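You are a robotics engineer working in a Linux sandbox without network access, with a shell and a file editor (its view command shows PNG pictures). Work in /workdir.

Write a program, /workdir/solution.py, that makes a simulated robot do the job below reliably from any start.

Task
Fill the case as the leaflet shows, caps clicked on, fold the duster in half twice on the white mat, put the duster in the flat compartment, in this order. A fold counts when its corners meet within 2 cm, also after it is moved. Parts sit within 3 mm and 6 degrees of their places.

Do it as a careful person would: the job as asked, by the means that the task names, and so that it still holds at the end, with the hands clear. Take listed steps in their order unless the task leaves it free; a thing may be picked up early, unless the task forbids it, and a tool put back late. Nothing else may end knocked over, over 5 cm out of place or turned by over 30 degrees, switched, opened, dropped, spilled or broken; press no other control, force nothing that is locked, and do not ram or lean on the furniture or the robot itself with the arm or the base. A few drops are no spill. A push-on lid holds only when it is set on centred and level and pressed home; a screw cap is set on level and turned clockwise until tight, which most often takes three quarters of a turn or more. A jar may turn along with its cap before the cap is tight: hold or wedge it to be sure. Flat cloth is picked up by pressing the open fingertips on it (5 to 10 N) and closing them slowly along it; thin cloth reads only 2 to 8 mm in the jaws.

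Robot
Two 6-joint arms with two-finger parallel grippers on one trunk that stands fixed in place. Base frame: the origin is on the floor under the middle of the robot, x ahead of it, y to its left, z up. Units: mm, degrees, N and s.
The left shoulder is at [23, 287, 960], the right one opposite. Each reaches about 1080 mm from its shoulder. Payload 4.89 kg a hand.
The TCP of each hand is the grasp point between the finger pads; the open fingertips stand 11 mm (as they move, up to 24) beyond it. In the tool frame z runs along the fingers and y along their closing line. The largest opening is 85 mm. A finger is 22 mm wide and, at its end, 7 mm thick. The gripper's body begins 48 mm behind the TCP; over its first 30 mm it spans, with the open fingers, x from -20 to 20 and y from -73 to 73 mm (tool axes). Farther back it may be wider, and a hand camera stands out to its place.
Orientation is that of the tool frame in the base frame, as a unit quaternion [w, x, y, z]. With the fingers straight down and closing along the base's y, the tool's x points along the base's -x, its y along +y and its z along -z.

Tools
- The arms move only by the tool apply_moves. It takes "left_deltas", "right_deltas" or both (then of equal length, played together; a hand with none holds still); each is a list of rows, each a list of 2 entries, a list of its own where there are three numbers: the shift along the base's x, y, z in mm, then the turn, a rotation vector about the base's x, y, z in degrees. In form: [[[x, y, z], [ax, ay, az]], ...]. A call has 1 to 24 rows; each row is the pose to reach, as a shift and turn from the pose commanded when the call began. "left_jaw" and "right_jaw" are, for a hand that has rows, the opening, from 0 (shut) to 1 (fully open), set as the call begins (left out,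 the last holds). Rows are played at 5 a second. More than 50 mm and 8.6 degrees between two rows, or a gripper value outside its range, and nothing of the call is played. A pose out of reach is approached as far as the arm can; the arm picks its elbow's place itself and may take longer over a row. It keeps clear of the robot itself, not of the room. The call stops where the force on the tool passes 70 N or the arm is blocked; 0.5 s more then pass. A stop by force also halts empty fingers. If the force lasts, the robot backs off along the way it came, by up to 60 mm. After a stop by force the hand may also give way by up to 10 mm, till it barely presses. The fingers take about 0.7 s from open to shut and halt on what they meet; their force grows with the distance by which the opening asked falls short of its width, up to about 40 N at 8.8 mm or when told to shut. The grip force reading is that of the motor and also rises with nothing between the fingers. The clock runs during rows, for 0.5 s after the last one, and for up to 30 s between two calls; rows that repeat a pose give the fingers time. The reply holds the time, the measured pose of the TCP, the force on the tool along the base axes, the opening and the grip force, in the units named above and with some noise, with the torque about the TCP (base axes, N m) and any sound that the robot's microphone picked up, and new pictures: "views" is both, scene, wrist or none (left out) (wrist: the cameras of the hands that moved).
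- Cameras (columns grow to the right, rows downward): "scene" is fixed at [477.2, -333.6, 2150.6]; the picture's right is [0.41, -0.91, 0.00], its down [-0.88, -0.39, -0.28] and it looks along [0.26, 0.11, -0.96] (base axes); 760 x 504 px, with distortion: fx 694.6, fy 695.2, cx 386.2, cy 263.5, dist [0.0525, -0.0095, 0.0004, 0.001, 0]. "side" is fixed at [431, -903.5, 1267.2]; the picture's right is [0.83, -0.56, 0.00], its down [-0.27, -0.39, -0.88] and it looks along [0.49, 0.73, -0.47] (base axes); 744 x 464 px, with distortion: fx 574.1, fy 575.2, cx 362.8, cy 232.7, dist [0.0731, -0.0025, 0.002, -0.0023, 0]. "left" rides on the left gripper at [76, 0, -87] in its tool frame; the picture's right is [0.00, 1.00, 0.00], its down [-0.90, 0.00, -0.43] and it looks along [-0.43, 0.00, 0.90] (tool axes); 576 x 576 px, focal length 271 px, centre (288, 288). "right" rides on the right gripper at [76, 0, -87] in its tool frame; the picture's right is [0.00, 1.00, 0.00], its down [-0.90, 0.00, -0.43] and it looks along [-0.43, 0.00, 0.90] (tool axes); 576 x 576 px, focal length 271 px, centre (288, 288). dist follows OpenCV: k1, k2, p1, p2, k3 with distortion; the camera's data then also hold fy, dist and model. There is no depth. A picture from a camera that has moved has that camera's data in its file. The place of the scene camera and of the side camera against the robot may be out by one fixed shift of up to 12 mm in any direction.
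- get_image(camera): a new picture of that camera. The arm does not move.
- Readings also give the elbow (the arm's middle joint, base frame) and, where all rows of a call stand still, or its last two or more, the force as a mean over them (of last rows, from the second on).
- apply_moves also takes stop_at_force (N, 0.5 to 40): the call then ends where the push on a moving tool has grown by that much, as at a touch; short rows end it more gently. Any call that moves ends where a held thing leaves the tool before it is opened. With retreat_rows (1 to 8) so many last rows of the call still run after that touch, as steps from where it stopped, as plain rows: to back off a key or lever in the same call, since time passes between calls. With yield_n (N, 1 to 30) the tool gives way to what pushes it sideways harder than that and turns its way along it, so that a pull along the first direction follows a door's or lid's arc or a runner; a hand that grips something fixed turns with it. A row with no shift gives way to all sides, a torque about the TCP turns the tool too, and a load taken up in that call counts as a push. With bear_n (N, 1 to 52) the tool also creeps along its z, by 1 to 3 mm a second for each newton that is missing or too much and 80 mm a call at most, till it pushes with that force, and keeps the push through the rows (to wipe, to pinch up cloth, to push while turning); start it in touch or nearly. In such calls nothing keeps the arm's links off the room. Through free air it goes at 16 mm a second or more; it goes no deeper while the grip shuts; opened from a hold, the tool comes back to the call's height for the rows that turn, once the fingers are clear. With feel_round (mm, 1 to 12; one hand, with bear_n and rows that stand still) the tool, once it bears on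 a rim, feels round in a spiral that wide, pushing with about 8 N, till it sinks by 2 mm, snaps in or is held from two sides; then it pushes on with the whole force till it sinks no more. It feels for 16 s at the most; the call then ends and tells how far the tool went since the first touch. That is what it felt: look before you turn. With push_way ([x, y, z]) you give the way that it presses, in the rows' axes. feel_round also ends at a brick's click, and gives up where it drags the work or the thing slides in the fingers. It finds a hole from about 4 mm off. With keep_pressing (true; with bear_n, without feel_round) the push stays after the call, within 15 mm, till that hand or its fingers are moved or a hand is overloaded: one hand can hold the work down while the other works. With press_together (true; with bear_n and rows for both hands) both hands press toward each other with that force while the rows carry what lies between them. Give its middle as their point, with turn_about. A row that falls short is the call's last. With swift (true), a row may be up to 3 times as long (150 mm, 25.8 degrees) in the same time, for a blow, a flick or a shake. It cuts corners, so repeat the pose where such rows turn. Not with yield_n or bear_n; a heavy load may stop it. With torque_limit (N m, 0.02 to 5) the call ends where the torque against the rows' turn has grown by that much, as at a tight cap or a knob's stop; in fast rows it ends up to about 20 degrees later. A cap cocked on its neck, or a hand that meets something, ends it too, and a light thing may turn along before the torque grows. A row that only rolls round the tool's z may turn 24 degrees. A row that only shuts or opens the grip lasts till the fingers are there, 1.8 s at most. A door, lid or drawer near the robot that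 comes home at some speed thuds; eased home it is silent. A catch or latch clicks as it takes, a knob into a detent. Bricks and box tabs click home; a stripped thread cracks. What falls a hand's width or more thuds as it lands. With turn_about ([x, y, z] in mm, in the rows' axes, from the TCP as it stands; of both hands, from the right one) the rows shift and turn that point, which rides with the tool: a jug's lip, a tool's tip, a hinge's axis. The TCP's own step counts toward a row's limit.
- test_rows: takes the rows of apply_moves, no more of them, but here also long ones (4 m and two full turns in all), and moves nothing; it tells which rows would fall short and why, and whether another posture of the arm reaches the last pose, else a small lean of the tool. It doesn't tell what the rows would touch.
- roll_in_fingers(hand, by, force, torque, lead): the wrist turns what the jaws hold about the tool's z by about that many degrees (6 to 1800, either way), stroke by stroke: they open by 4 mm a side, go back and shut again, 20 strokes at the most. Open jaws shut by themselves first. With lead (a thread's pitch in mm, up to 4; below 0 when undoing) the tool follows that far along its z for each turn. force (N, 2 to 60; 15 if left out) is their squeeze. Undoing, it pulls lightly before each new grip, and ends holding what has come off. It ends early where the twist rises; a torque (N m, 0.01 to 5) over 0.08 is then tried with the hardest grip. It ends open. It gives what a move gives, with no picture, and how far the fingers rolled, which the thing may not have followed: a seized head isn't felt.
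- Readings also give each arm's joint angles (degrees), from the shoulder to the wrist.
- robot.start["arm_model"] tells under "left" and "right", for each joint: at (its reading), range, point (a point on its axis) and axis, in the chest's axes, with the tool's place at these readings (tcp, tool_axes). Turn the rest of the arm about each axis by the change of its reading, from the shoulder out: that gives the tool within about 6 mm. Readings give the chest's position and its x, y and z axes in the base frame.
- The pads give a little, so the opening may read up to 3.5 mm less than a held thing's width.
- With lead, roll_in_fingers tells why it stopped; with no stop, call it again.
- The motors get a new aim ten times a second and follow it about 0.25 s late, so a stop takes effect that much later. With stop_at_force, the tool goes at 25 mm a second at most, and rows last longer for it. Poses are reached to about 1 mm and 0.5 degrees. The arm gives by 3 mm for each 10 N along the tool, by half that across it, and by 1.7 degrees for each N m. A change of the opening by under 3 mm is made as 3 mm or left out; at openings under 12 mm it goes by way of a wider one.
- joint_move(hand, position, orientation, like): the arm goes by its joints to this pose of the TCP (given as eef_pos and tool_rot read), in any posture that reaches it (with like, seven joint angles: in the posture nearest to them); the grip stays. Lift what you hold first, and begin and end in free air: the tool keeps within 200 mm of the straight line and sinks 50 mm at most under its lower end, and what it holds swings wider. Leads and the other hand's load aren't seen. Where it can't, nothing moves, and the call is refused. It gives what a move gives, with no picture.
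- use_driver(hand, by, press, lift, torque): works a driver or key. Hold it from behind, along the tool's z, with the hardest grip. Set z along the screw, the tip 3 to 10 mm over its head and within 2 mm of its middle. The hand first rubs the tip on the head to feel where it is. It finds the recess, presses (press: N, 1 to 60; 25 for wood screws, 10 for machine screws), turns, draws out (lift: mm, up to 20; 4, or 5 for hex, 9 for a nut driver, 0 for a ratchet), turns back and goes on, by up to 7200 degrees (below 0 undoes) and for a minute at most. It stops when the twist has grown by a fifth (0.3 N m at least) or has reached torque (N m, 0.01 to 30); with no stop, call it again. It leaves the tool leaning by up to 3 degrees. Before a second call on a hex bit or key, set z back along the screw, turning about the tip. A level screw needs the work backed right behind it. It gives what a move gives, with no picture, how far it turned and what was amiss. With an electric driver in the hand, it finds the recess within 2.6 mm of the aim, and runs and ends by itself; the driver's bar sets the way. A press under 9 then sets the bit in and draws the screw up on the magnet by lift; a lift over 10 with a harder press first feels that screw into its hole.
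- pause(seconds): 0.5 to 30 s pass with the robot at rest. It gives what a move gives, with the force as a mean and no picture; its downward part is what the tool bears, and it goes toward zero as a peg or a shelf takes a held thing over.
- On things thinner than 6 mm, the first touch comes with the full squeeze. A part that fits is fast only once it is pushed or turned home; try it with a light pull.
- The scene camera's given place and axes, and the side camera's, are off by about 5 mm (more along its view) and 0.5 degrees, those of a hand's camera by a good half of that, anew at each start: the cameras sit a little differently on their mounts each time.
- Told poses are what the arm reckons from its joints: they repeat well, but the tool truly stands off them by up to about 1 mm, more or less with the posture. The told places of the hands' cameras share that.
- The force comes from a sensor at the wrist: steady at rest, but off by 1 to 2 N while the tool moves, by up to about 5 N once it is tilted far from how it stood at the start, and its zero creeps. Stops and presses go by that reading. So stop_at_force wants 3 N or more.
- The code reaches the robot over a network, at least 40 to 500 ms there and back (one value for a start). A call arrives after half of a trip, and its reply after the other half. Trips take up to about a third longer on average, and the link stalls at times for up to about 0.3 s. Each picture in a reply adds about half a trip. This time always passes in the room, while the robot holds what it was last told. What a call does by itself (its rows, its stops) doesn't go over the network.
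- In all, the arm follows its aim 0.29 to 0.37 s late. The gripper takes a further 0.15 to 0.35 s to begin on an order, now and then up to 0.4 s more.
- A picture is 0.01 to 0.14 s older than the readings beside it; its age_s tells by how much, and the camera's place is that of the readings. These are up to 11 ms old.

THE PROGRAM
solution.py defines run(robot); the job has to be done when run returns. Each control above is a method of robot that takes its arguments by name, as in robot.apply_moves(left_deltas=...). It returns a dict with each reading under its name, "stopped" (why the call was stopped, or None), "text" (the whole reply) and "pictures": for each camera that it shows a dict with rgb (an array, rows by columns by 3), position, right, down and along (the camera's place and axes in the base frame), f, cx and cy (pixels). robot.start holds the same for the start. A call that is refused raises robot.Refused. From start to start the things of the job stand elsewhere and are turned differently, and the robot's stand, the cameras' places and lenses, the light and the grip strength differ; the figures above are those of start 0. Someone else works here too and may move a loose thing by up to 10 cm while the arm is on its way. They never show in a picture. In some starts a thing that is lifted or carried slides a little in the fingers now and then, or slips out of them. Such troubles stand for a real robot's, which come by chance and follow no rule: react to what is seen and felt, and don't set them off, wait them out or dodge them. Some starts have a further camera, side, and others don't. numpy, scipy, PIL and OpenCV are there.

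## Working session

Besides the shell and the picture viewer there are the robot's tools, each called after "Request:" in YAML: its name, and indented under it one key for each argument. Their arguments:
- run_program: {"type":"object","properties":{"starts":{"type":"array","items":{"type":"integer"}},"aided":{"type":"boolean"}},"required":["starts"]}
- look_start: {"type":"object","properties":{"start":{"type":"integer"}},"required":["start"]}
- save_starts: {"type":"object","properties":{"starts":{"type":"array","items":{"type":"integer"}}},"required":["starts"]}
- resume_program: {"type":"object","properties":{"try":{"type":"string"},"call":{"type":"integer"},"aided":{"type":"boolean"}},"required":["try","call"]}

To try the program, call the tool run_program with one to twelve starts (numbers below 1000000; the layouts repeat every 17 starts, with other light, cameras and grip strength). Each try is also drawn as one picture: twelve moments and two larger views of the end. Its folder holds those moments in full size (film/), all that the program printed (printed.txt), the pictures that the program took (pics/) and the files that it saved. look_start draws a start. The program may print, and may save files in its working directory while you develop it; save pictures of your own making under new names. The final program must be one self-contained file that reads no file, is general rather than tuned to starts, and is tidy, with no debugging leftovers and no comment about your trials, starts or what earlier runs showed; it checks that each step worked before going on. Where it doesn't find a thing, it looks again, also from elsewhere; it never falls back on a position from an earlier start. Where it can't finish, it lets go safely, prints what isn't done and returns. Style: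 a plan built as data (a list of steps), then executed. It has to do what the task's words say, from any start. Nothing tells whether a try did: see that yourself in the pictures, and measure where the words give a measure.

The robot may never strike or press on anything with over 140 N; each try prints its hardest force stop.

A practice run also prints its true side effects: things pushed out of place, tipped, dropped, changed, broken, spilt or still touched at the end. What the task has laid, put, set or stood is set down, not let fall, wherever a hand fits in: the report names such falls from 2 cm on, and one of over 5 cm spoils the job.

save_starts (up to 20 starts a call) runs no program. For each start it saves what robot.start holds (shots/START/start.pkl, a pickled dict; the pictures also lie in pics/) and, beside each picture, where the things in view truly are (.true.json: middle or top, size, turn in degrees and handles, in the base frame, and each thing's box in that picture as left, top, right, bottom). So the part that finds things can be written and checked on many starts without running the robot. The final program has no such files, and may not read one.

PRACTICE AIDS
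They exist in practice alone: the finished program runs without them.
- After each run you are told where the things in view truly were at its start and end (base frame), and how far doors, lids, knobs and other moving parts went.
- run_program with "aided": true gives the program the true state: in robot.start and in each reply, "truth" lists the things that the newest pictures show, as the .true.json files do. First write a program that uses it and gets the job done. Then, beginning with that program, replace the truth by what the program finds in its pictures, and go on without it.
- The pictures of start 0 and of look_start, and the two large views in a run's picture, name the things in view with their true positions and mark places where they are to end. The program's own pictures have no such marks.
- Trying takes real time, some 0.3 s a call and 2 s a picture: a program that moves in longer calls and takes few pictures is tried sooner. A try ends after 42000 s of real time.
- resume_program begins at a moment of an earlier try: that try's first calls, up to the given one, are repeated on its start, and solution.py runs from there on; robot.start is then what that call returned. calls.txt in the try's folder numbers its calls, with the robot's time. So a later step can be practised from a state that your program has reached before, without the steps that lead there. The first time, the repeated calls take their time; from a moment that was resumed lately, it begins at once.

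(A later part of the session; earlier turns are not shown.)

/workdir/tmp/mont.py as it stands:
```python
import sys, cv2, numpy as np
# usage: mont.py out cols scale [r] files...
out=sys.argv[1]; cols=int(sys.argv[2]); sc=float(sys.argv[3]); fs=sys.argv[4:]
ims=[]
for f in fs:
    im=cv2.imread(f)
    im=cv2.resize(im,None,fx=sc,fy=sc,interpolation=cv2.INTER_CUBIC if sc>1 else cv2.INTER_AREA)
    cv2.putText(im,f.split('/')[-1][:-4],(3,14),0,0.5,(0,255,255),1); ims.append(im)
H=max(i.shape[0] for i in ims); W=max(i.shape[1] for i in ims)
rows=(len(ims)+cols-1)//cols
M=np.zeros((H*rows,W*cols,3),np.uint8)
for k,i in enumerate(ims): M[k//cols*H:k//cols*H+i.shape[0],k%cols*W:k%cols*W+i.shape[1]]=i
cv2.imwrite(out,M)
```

```bash
cd /workdir && wc -l src/*.py exp/*.py | tail -40
```

```text
   126 src/a_base.py
   225 src/b_rig.py
    77 src/c_set.py
   170 src/d_vision.py
   334 src/e_bench.py
   200 src/f_outline.py
   437 src/g_duster.py
    36 src/z_plan.py
   108 exp/dev.py
    17 exp/e1.py
    17 exp/e2.py
    17 exp/e3.py
    14 exp/e4.py
    79 exp/lib0.py
    80 exp/lib1.py
    13 exp/lib2.py
   174 exp/old2_f_outline.py
   375 exp/old2_g_duster.py
   163 exp/old_f_outline.py
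   347 exp/old_g_duster.py
    50 exp/x.py
    63 exp/x_case1.py
     9 exp/x_case2.py
     9 exp/x_cloth.py
    16 exp/x_crease.py
    48 exp/x_ear.py
    56 exp/x_flip.py
    53 exp/x_fold.py
    54 exp/x_fold1.py
    23 exp/x_mid.py
    18 exp/x_move.py
    37 exp/x_page.py
    38 exp/x_pinch.py
    24 exp/x_reach.py
    22 exp/x_rel.py
     6 exp/x_scoop.py
     4 exp/x_spread.py
    18 exp/x_tent.py
  3557 total
```

```bash
cd /workdir && C=5 S=0.6 python3 tmp/sum.py 048 | cut -c1-330 | head -120
```

```text
== 048_start0
 [o022 0.21]
 pluck (True, 'L2.7/5')
   o034 len 259 end [ 41 6 -256] hold [-9 10 17] bearing -35 widths [31 49 58] true 1 [ 4 -4 -1]  catch (True, 'R1.5/40', [24, -4, 18])
   o049 len 357 end [ 22 -20 -356] hold [ 7 0 17] bearing 80 widths [52 44 36] true 3 [-7 1 -2] <<#50 )>>  catch (True, 'L1.5/40', [11, 0, -5])
lay_triangle take_apex [o060 0.48] L2.0/14(-0.3 0) smooth [o083 0.78] [o085 0.79] L1.5/40(-0.3 0)
 pluck (True, 'L1.5/39')
   o101 len 196 end [ -8 -32 -194] hold [-6 2 17] bearing -40 widths [29 41 60] true 1 [-0 -4 -5]  catch (True, 'R1.5/39', [23, -1, 3])
   o116 len 346 end [ 70 -13 -338] hold [-8 -1 17] bearing -65 widths [58 36 11] true 3 [ 1 3 -12]  catch (True, 'L1.5/40', [24, 2, -5])
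lay_triangle take_apex [o127 0.54] L7.7/38(0.0 0) smooth [o150 0.95] [272,268,256,259] gaps [13,1,6,4]  [[-15,-2,10],[2,4,1],[0,-5,1],[-1,0,1]] [o152 0.95] [272,268,256,259] gaps [7,1,6,4]  [[-15,-2,10],[2,4,1],[0,-4,1],[-1,0,1]] mis11.8
halve L1.5/40(-0.2 0) R2.0/13(-0.2 0) lay_halves lay_halves [o171 0.45] [121,272,126,258] gaps [1,9,14,2] [12,24,237,242,260,266] [[-20,-16,10],[-43,19,10],[-32,22,13],[-15,7,5]] mis14.5
quarter [o184 0.30] [127,207,154,138] gaps [1,13,15,5] [27,31,39,146,164,171] [[-36,-14,10],[35,-13,29],[-5,-15,13],[-32,12,3]] mis72.3
stow [o199 0.33] [126,214,146,156] gaps [7,16,12,0] [11,32,37,158,166,171] [[-4,-39,26],[36,2,21],[-15,-42,26],[-33,-19,38]] mis79.4
== 048_start1
 [o022 0.18]
 pluck (True, 'L10.9/36') <<#28 )>> <<#31 )>> <<#33 )>>
   none [o040 0.14]
 pluck (True, 'L3.3/39') <<#46 )>> <<#49 )>> <<#51 )>>
   none [o058 0.15]
 pluck (True, 'L4.3/7') <<#64 )>> <<#67 )>> <<#69 )>>
   none
TROUBLE the duster could not be spread out
== 048_start14
 [o022 0.19]
 pluck (True, 'L2/37') <<#28 )>> <<#31 )>> <<#33 )>>
   none [o040 0.25]
 pluck (True, 'L2/1') <<#46 )>> <<#49 )>> <<#51 )>>
   none [o058 0.21]
 pluck (True, 'L2.5/13') <<#67 )>> <<#70 )>> <<#72 )>>
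   none
TROUBLE the duster could not be spread out
```

```bash
cd /workdir && cat src/g_duster.py
```

```text
# ---------------------------------------------------------------- handling the duster

FLOOR = TABLE + 2  # top of the mat
SIDES = {LEFT: 1, RIGHT: -1}
OTHER = {LEFT: RIGHT, RIGHT: LEFT}
PLY = 0.65  # thickness of one layer under a fingertip
LINE = 80.0  # bearing from the right hand to the left when they lay the duster out
LEDGE = CASE[1] / 2 - 5  # inner face of the case's wall that is next to the mat, in the case's axes
ROUNDS = 5
FLAT = 10


def tilt(way, angle):
    """The turn that swings the fingertips of an upright hand towards a direction."""
    return Rotation.from_rotvec(at(heading(bearing(way) - 90), 0) * angle, degrees=True)


@dataclass
class Grip:
    """How a hand stands on the cloth."""
    spot: np.ndarray  # between the open fingers
    inward: np.ndarray  # along the closing line, towards the bulk of the cloth
    upright: Rotation
    cost: float = 0.0
    rise: float = 0.0  # by how much the inner finger stands above the outer one

    def stance(self, gap, height=0.0, ahead=0.0):
        """The tool pose that has the fingertips at a height above the mat and `ahead` inwards of the spot."""
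        rotation = tilt(self.inward, np.degrees(np.arctan(self.rise / (max(gap, 14) + 7)))) * self.upright
        width = rotation.apply(vec(1, 0, 0))
        lowest = width * (-11 * np.clip(width[2] / 0.15, -1, 1))
        tips = at(self.spot + self.inward * ahead, FLOOR + height) - lowest
        return tips - rotation.apply(UP) * fingertips(gap), rotation


class Duster:
    """Spreads, folds and moves the duster. Creases stay in it, so its corners are never pinched."""

    def __init__(self, rig, bench):
        self.rig, self.bench = rig, bench
        self.mat = None
        self.outline = None  # as last seen with the hands clear
        self.holding = set()

    # ---- looking

    def sight_mat(self, middle, distance, yaw):
        self.rig.travel({LEFT: self.rig.viewpoint(LEFT, at(middle, FLOOR), distance, yaw)}, LEVEL + 30, dwell=1)
        view = self.rig.view(LEFT)
        return view, mat_edges(view, middle)

    def locate_mat(self):
        """Find the mat, and by its edges how the left hand's camera sits."""
        rig = self.rig
        rig.travel({RIGHT: PARKED[RIGHT]}, LEVEL + 30)
        beside = self.bench.case.middle + (0, 300)
        guesses = [find_mat(rig.view("scene"), *WORKSPACE, 6), beside, beside + (0, 150), beside - (120, 0)]
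        for guess in (guess for guess in guesses if guess is not None):
            middle = find_mat(self.sight_mat(guess, 480, 0)[0], guess, 380, 3)
            if middle is None:
                continue
            sightings = [self.sight_mat(middle, *pose) for pose in ((400, -65), (330, 65), (390, 0))]
            if all(len(edges) > 15 for _, edges in sightings):
                mount, pose, misfit = fit_mount(sightings, mat_errors, [*middle, 0])
                if misfit < 2.5:
                    rig.mounts[LEFT], self.mat = mount, pose[:2]
                    return
        raise Trouble("the mat was not found")

    def look(self, target, distance, height=1):
        """Take the duster's outline from above a place, for edges that lie `height` above the mat."""
        rig, target = self.rig, at(target, FLOOR)
        goals = {LEFT: rig.viewpoint(LEFT, target, distance, 0), RIGHT: PARKED[RIGHT]}
        rig.travel({hand: goals[hand] for hand in HANDS if hand not in self.holding}, LEVEL, jaw=JAW_MAX, dwell=1)
        self.outline = Outline(Plan(rig.view(LEFT), target, 340, FLOOR + height))
        return self.outline

    # ---- holding

    def tips(self, hand):
        return self.rig.position(hand) + self.rig.rotation(hand).apply(UP) * TIP

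    def yaw(self, hand):
        return bearing(self.rig.rotation(hand).apply(vec(0, 1, 0))) - 90

    def holds(self, hands):
        return all(self.rig.gap(hand) > 0.45 for hand in hands)

    def plan_grip(self, hand, spot, inward, yaw, swings=(0,)):
        """The easiest way to close a hand along `inward` at a spot, turned to the side of `yaw`; or None."""
        arm, options = self.rig.arms[hand], []
        side = 90 * np.sign(wrap(yaw - bearing(inward)))
        for swing, lean in itertools.product(swings, range(-36, 37, 4)):
            grip = Grip(spot, heading(bearing(inward) + swing), tool(bearing(inward) + swing + side, lean))
            pose = grip.stance(50)
            if arm.slack(*pose) > 12 and abs(arm.twist(*pose)) < 166:
                room = self.bench.clearance(*pose, 56, spot)
                grip.cost = abs(swing) + abs(lean) + 10 * max(10 - room, 0)
                options += [grip] * (room > 2)
        return min(options, key=lambda grip: grip.cost, default=None)

    def bear(self, grips, gap, ahead=0.0, force=10, **options):
        """Set the jaws and slide the hands, while they press on the cloth."""
        paths = {}
        for hand, grip in grips.items():
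            position, rotation = grip.stance(gap, ahead=ahead)
            shortening = max(fingertips(self.rig.gap(hand)) - fingertips(gap), 0)
            paths[hand] = [(at(position, self.rig.position(hand)[2] - shortening), rotation)]
        self.rig.move(paths, jaw=gap, bear_n=force, push_way=DOWN, **options)

    def load(self, hand, inward):
        """The moment about the fingertips that tips the hand along a direction, and the force that it bears."""
        force = self.rig.force(hand)
        moment = 1000 * np.array(self.rig.reading[hand + "_torque"]) - np.cross(
            self.tips(hand) - self.rig.position(hand), force)
        return vec(moment @ at(heading(bearing(inward) + 90), 0), force[2])

    def set_down(self, grips, opening):
        """Press the open fingertips on the cloth, and tip each hand until both its fingers bear alike."""
        if self.rig.travel({hand: grip.stance(opening, 40) for hand, grip in grips.items()}, LEVEL - 30, jaw=opening):
            return False
        self.rig.move({hand: [grip.stance(opening, grip.rise + 5)] for hand, grip in grips.items()}, step=22, dwell=2)
        idle = {hand: self.load(hand, grip.inward) for hand, grip in grips.items()}
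        for _ in range(5):
            self.bear(grips, opening, dwell=2)
            loads = {hand: self.load(hand, grip.inward) - idle[hand] for hand, grip in grips.items()}
            outer = {hand: np.clip(moment / max(force, 1) / (opening / 2 + 3.5), -1, 1)
                     for hand, (moment, force) in loads.items()}
            for hand, grip in grips.items():
                grip.rise -= 0.6 * outer[hand]
            if max(map(abs, outer.values())) < 0.6:
                break
        self.holding.update(grips)
        return True

    def pinch(self, grips, opening, inwards=0.0):
        """Pinch up a pleat of the top layer with each hand; returns whether all hold one.

        With `inwards` at 1 only the outer finger travels, at 0 both do.
        """
        if not self.set_down(grips, opening):
            return False
        for share, force, dwell in ((0.75, 10, 1), (0.5, 10, 1), (0.27, 10, 1), (0, 6, 4)):
            self.bear(grips, share * opening, inwards * (1 - share) * opening / 2, force, dwell=dwell)
        return self.holds(grips)

    def carry(self, paths, **options):
        """Move the fingertips along paths of (point, rotation); returns whether the cloth stayed in."""
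        poses = {hand: [] for hand in paths}
        for hand, path in paths.items():
            for point, rotation in path:
                rotation = self.rig.arms[hand].eased(point + UP * TIP, rotation, 25)
                poses[hand].append((point - rotation.apply(UP) * TIP, rotation))
        self.rig.move(poses, **options)
        return self.holds(paths)

    def let_go(self, hands=HANDS, opening=24):
        hands = [hand for hand in hands if hand in self.holding]
        if hands:
            self.rig.stay(hands, jaw=opening, dwell=2)
            self.rig.shift(hands, UP * 60, step=30)
            self.holding.difference_update(hands)

    def put_down(self):
        """Let go, after lowering onto the mat whatever still hangs from a hand."""
        for hand in sorted(self.holding, key=lambda hand: (self.holds([hand]), -self.tips(hand)[2])):
            if self.holding == {hand} and self.holds([hand]) and self.tips(hand)[2] > FLOOR + 60:
                rotation, other = tool(self.rig.arms[hand].radial(self.mat)), OTHER[hand]
                self.rig.travel({other: PARKED[other]}, LEVEL + 100)
                self.carry({hand: [(at(self.mat + (-70, -60), FLOOR + 380), rotation),
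                                   (at(self.mat + (0, 40), FLOOR + 30), rotation)]})
            self.let_go([hand], 50)

    # ---- spreading

    def hanger(self):
        """Where both hands can hold the duster up, as nearly above the mat as they reach."""
        place, base = np.maximum(self.mat, (640, 130)), self.rig.arms[RIGHT].base[:2]
        while norm(place - base) > 885:
            place = place + heading(-125) * 5
        return at(place, FLOOR + min(780 + 885 - norm(place - base), 820))

    def ahead(self):
        return np.mean([arm.radial(self.hanger()) for arm in self.rig.arms.values()])

    def aloft(self, hand, yaw, pitch, roll=0.0):
        """A hand that points at the hanger, by `yaw` from its own side and by `pitch` from below."""
        return tool(self.ahead() - SIDES[hand] * yaw, 90 + pitch) * turn("z", SIDES[hand] * roll)

    def pluck(self, outline):
        """Take the heap by its top with the left hand, and hang it up."""
        rig, arm = self.rig, self.rig.arms[LEFT]
        places = outline.middle + np.mgrid[-120:121:6, -120:121:6].reshape(2, -1).T
        across = heading(bearing(fit_line(outline.points)[1]) + 90)
        grips = (self.plan_grip(LEFT, spot, across, arm.radial(spot), (0, 30, -30, 90))
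                 for spot in sorted(places, key=outline.depth)[:-200:-5])
        grip = next(filter(None, grips), None)
        if grip is None:
            raise Trouble("the duster lies where no hand fits in")
        self.holding.add(LEFT)
        for height in (18, 7) * (outline.cover < 0.4):
            rig.travel({LEFT: grip.stance(0, 80)}, LEVEL - 30, jaw=56)
            rig.go(LEFT, *grip.stance(0, height), step=20, dwell=1)
            rig.stay([LEFT], jaw=0, dwell=2)
            if rig.gap(LEFT) > 1.1:
                break
        else:
            self.pinch({LEFT: grip}, 56)
        return (self.holds([LEFT]) and self.carry({LEFT: [(at(grip.spot, FLOOR + 330), grip.upright)]})
                and self.carry({LEFT: [(self.hanger() - UP * 60, self.aloft(LEFT, 22, -10))]}))

    def inspect(self, hand):
        """Look from three sides at what hangs from the other hand, once it has come to rest."""
        rig, top, views = self.rig, self.tips(OTHER[hand]), []
        for sight in (-10, 27, 64):
            rotation = self.aloft(hand, 18 + sight / 3, 0)
            eye = top - at(heading(self.ahead() - SIDES[hand] * sight) * 260, min(310, top[2] - FLOOR - 450))
            rig.go(hand, eye - rotation.apply(CAMERA), rotation, jaw=JAW_MAX, dwell=1)
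            if not views:
                rig.call("pause", seconds=5)
            views.append(rig.view(hand))
        return Dangle(views, top)

    def catch(self, hand, dangle):
        """Take the hanging duster's lowest corner by its faces, from below."""
        rig = self.rig
        arm, wanted = rig.arms[hand], SIDES[hand] * (self.ahead() - dangle.bearing)

        def cost(yaw):
            rotation = self.aloft(hand, yaw, 36)
            poses = [(dangle.hold - at(rotation.apply(UP) * back, 15), rotation) for back in (12, 150)]
            return abs(wrap(yaw - wanted, 180)) + sum(5 * max(20 - arm.slack(*pose), 0)
                                                      + 5 * max(arm.skew(*pose) - 55, 0) for pose in poses)

        rotation = self.aloft(hand, min(range(-20, 71, 5), key=cost), 36)
        along = rotation.apply(UP)
        position = dangle.hold - along * 12
        rig.move({hand: [(position - at(unit(along[:2]) * back, below), rotation)
                         for back, below in ((125, 20), (65, 25))]}, jaw=70)
        rig.go(hand, position, rotation, step=24, dwell=1)
        for opening, dwell in ((25, 1), (0, 3)):
            rig.stay([hand], jaw=opening, dwell=dwell)
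        self.holding.add(hand)
        return self.holds([hand])

    def wheel(self, lower, last, span):
        """Turn the hands round each other, with the duster between them; at 180 degrees they have changed places."""
        upper = OTHER[lower]
        rolled = abs(self.rig.arms[upper].twist(self.rig.position(upper), self.rig.rotation(upper))) > 90
        paths = {hand: [] for hand in HANDS}
        for hand, angle in itertools.product(HANDS, range(15, last + 1, 15)):
            phase = angle if hand == lower else 180 - angle
            down, aside = heading(phase) * span / 2
            yaw, pitch, roll = (np.interp(phase, (0, 90, 180), row) for row in ((22, 35, 22), (36, 0, -10), (0, 90, 165)))
            paths[hand].append((self.hanger() + at(heading(self.ahead() + 90 * SIDES[hand]) * aside, -down - span / 2),
                                self.aloft(hand, yaw, pitch, roll * (rolled or hand == lower))))
        return self.carry(paths)

    def hang_by_diagonal(self):
        """Pass the duster from hand to hand by its lowest end, until two opposite corners are held."""
        hand, cornered = RIGHT, False
        for _ in range(6):
            dangle = self.inspect(hand)
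            if dangle.hold is None or not self.holds([OTHER[hand]]):
                break
            if self.catch(hand, dangle):
                span = norm(self.tips(LEFT) - self.tips(RIGHT)) - 8
                if cornered and span > 1.08 * SIDE:
                    return self.wheel(hand, 90, span)
                if not self.wheel(hand, 180, span - 6):
                    break
                hand, cornered = OTHER[hand], True
            self.rig.stay([hand], jaw=60, dwell=2)
            self.rig.shift([hand], at(self.rig.rotation(hand).apply(UP) * -130, -10))
            self.holding.discard(hand)
        return False

    def lay_triangle(self):
        """Lay the duster down from its diagonal, with both free corners towards the robot."""
        span, room = norm(self.tips(LEFT) - self.tips(RIGHT)), ramp(self.mat[0], 480, 760)

        def follow(stations, **options):
            return self.carry({hand: [(at(self.mat + (ahead, 55 + side * span / 2), FLOOR + height),
                                       turn("y", -pitch * room) * tool(-90 * side, lean))
                                      for ahead, height, pitch, lean in stations]
                               for hand, side in SIDES.items()}, **options)

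        return (follow([(-160, 330, 45, 24), (-160, 205, 30, 24)], dwell=3)
                and follow([(-150, 175, 25, 24), (15, 26, 0, 10), (40, 18, 0, 10)], step=30))

    def take_apex(self):
        """With the triangle's right end held, pinch the top layer near its apex with the left hand."""
        self.let_go([LEFT], 30)
        outline = self.look(self.mat + (-70, 40), 330, 2)
        apex = outline.tip(int(outline.points[:, 0].argmin()))
        along = unit(self.tips(RIGHT)[:2] - apex.place)
        spot = apex.place + along * 50 + heading(bearing(along) + 90) * 25
        grip = self.plan_grip(LEFT, spot, along, bearing(along) + 90)
        return grip and self.pinch({LEFT: grip}, 46, 1)

    def drape(self):
        """Hang the duster by the edge between the hands, and lay it down towards the robot."""
        now, way = {hand: self.tips(hand) for hand in HANDS}, heading(LINE + 90)
        swing, span = wrap(bearing(now[LEFT] - now[RIGHT]) - LINE), norm(now[LEFT] - now[RIGHT])
        yaws = {LEFT: LINE - 90, RIGHT: LINE}
        turns = {hand: wrap(self.yaw(hand) - yaws[hand]) for hand in HANDS}

        def follow(stations, **options):
            return self.carry({hand: [(centre + at(heading(LINE + swing * left) * SIDES[hand] * apart / 2, 0),
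                                       tool(yaws[hand] + turns[hand] * left)) for centre, apart, left in stations]
                               for hand in HANDS}, **options)

        raised, end = at((now[LEFT] + now[RIGHT]) / 2, FLOOR + 130), at(self.mat + (-125, 20), FLOOR + 42)
        start = end + at(-way * 225, 228)
        if not follow([(start + (raised - start) * left, span - 10, left) for left in (1, 2 / 3, 1 / 3, 0)]):
            return False
        follow([(start, SIDE - 35, 0)], stop_at_force=3)
        span = norm(self.tips(LEFT) - self.tips(RIGHT)) - 6
        stations = (start + at(way * 12, -30), end - at(way * 25, 0), end)
        return self.holds(HANDS) and follow([(centre, span, 0) for centre in stations], step=34)

    def smooth(self):
        """Set the left hand's pleat down with its flap outwards, and pull it flat against the right hand."""
        inward, way, corner = heading(LINE + 180), heading(LINE + 90), self.tips(RIGHT)
        grip = self.plan_grip(LEFT, self.tips(LEFT)[:2] + way * 22 + inward * 28, inward, self.yaw(LEFT))
        arc = ((30, -25, -8), (16, -14, -2), (3, 0, 0))
        self.carry({LEFT: [(at(grip.spot + inward * ahead + way * on, FLOOR + z), grip.upright) for z, ahead, on in arc],
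                    RIGHT: [(at(corner[:2] + way * (30 + on), FLOOR + 16 + z / 2), tool(LINE)) for z, _, on in arc]},
                   step=10)
        self.bear({LEFT: grip}, 0, dwell=2)
        for gap in (18, 36, 54):
            self.bear({LEFT: grip}, gap, -gap / 2, dwell=1)
        self.bear({LEFT: grip}, 54, -27 - 42, 6, step=12)
        self.rig.shift([RIGHT], at(way * 10, -4))
        self.let_go([RIGHT], 40)
        self.let_go([LEFT], 54)

    def spread(self):
        """Work the duster flat on the mat."""
        for count in range(ROUNDS):
            outline = self.look(self.mat + (-15, 0), 400)
            if not outline.whole:
                outline = self.look(outline.middle, 400)
            if outline.misfit(SIDE - 2, SIDE - 2) < FLAT + 2 * count:
                return
            if self.pluck(outline) and self.hang_by_diagonal() and self.lay_triangle() and self.take_apex() and self.drape():
                self.smooth()
            self.put_down()
        raise Trouble("the duster could not be spread out")

    # ---- folding

    def lay_halves(self, end, line, span, raised):
        """Lay the halves that hang from both hands down towards the robot, the right hand staying `raised`."""
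        drop, way = SIDE / 2 - CELL, heading(line - 90)

        def follow(stations, **options):
            return self.carry({hand: [(at(end + way * ahead + heading(line) * side * span / 2,
                                          FLOOR + max(height, 6 + raised * (side < 0))), tool(line + 90 + 90 * side))
                                      for ahead, height in stations] for hand, side in SIDES.items()}, **options)

        lift = {hand: [(at(self.tips(hand), FLOOR + 50), tool(self.yaw(hand)))] for hand in HANDS}
        return (self.carry(lift, step=25) and follow([(drop - 20, drop + 20 + raised)], step=30)
                and follow([(drop + 14, drop + 16 + raised)], step=20, dwell=3)
                and follow([(drop + 12, drop + 4), (16, 6), (0, 6)], step=26))

    def halve(self):
        """Lift the duster by its middle line, so that the halves hang together, and lay them on the mat.

        They are then shifted until one end stands out over the case's wall, where a finger gets under it.
        """
        a, b, c, d = min((np.roll(self.outline.corners(), k, 0) for k in range(4)),
                         key=lambda q: abs(wrap(bearing(q[2] + q[3] - q[0] - q[1]) - LINE)))
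        spine, inward = (c + d - a - b) / 2, unit(b + c - a - d)
        span, case = norm(spine) - 40, self.bench.case
        grips = {hand: self.plan_grip(hand, (a + b + c + d) / 4 + unit(spine) * side * span / 2, inward,
                                      bearing(-side * spine)) for hand, side in SIDES.items()}
        end = case.place((-112, LEDGE - 28 + norm(spine) / 2))
        if None not in grips.values() and self.pinch(grips, 44):
            if self.lay_halves(vec(max(end[0], self.mat[0] - 140), self.mat[1] - 25), 90, span - 2, 0):
                self.lay_halves(end, case.yaw + 90, span - 3, WALL - FLOOR + 3)
        self.let_go()
        return self.look(case.place((-62, LEDGE + 70)), 300, 4).misfit(SIDE, SIDE / 2 - 2) < 15

    def quarter(self):
        """Take the end that stands out over the wall by its faces, and fold it over onto the other end."""
        rig, eye, height = self.rig, self.outline.plan.view.position, WALL + 3
        a, b, c, d = self.outline.corners()
        a, b = (eye[:2] + (corner - eye[:2]) * (eye[2] - height) / (eye[2] - FLOOR - 4) for corner in (a, b))
        first, last = heading(bearing(b - a) + 90), heading(bearing(c - d) + 90)
        rim, gap = at(b + (a - b) * 0.45, height), 46
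        for lean in range(0, 40, 2):
            rotation, depth = tilt(first, 40) * tool(bearing(first) - 90, lean), 19 - lean / 6
            along, across = rotation.apply(UP), rotation.apply(vec(0, 1, 0))
            position = rim + across * gap / 2 + tilt(first, 40).apply(-UP) * depth - along * fingertips(gap)
            if rig.arms[LEFT].slack(position - at(first * 22, 0), rotation) > 12:
                break
        outside = position - at(first * 22, 0)
        rig.travel({LEFT: (outside + UP * 30, rotation)}, LEVEL - 30, jaw=gap)
        rig.go(LEFT, outside, rotation, stop_at_force=8)
        rig.move({LEFT: [(position, rotation), (position + UP * 12, rotation)]}, step=8)
        for opening, dwell in ((28, 1), (12, 1), (0, 3)):
            rig.stay([LEFT], jaw=opening, dwell=dwell)
        self.holding.add(LEFT)
        if self.holds([LEFT]):
            start, end = self.tips(LEFT)[:2], c + (d - c) * 0.45 - last * depth
            swing = wrap(bearing(last) - bearing(first))
            arc = ((0.08, 58, 28), (0.25, 84, 8), (0.48, 96, -12), (0.72, 80, -32), (0.91, 44, -45), (1, 11, -45))
            self.carry({LEFT: [(at(start + (end - start) * f, FLOOR + z),
                                tilt(heading(bearing(first) + swing * f), angle)
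                                * tool(bearing(first) - 90 + swing * f, lean * max(1 - 1.4 * f, 0)))
                               for f, z, angle in arc]}, step=28, dwell=1)
            rig.shift([LEFT], rig.rotation(LEFT).apply(vec(0, -10, 0)), jaw=20, dwell=2)
            rig.shift([LEFT], at(last * 36, 8), step=12)
        self.let_go()
        return self.look((c + d) / 2 - last * 60, 240, 4).misfit(SIDE / 2, SIDE / 2) < 15

    def stow(self):
        """Draw the folded duster by its second fold into the compartment."""
        a, b, c, d = self.outline.corners()
        inward, opening, case = heading(bearing(b - a) + 90), 44, self.bench.case
        grip = self.plan_grip(LEFT, (a + b) / 2 + inward * (20 - opening / 2), inward, bearing(inward) - 90)
        home, way = case.place(COMPARTMENT), heading(case.yaw - 90)
        if grip:
            grip.rise = 4 * PLY
        if grip and self.set_down({LEFT: grip}, opening):
            grip.rise -= 0.3
            for gap in (36, 28, 20, 12, 0):
                self.bear({LEFT: grip}, gap, (opening - gap) / 2, dwell=1 if gap else 3)
            if self.holds([LEFT]):
                self.carry({LEFT: [(at(self.tips(LEFT)[:2] - inward * 10, FLOOR + 15), grip.upright)]}, step=10, dwell=2)
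                self.carry({LEFT: [(at(home + way * ahead, z), tool(case.yaw))
                                   for ahead, z in ((-150, FLOOR + 45), (5, FLOOR + 45), (56, BED + 10))]}, step=20)
        self.let_go(opening=14)
        return self.look(home, 240, 7).misfit(SIDE / 2, SIDE / 2) < 18
```

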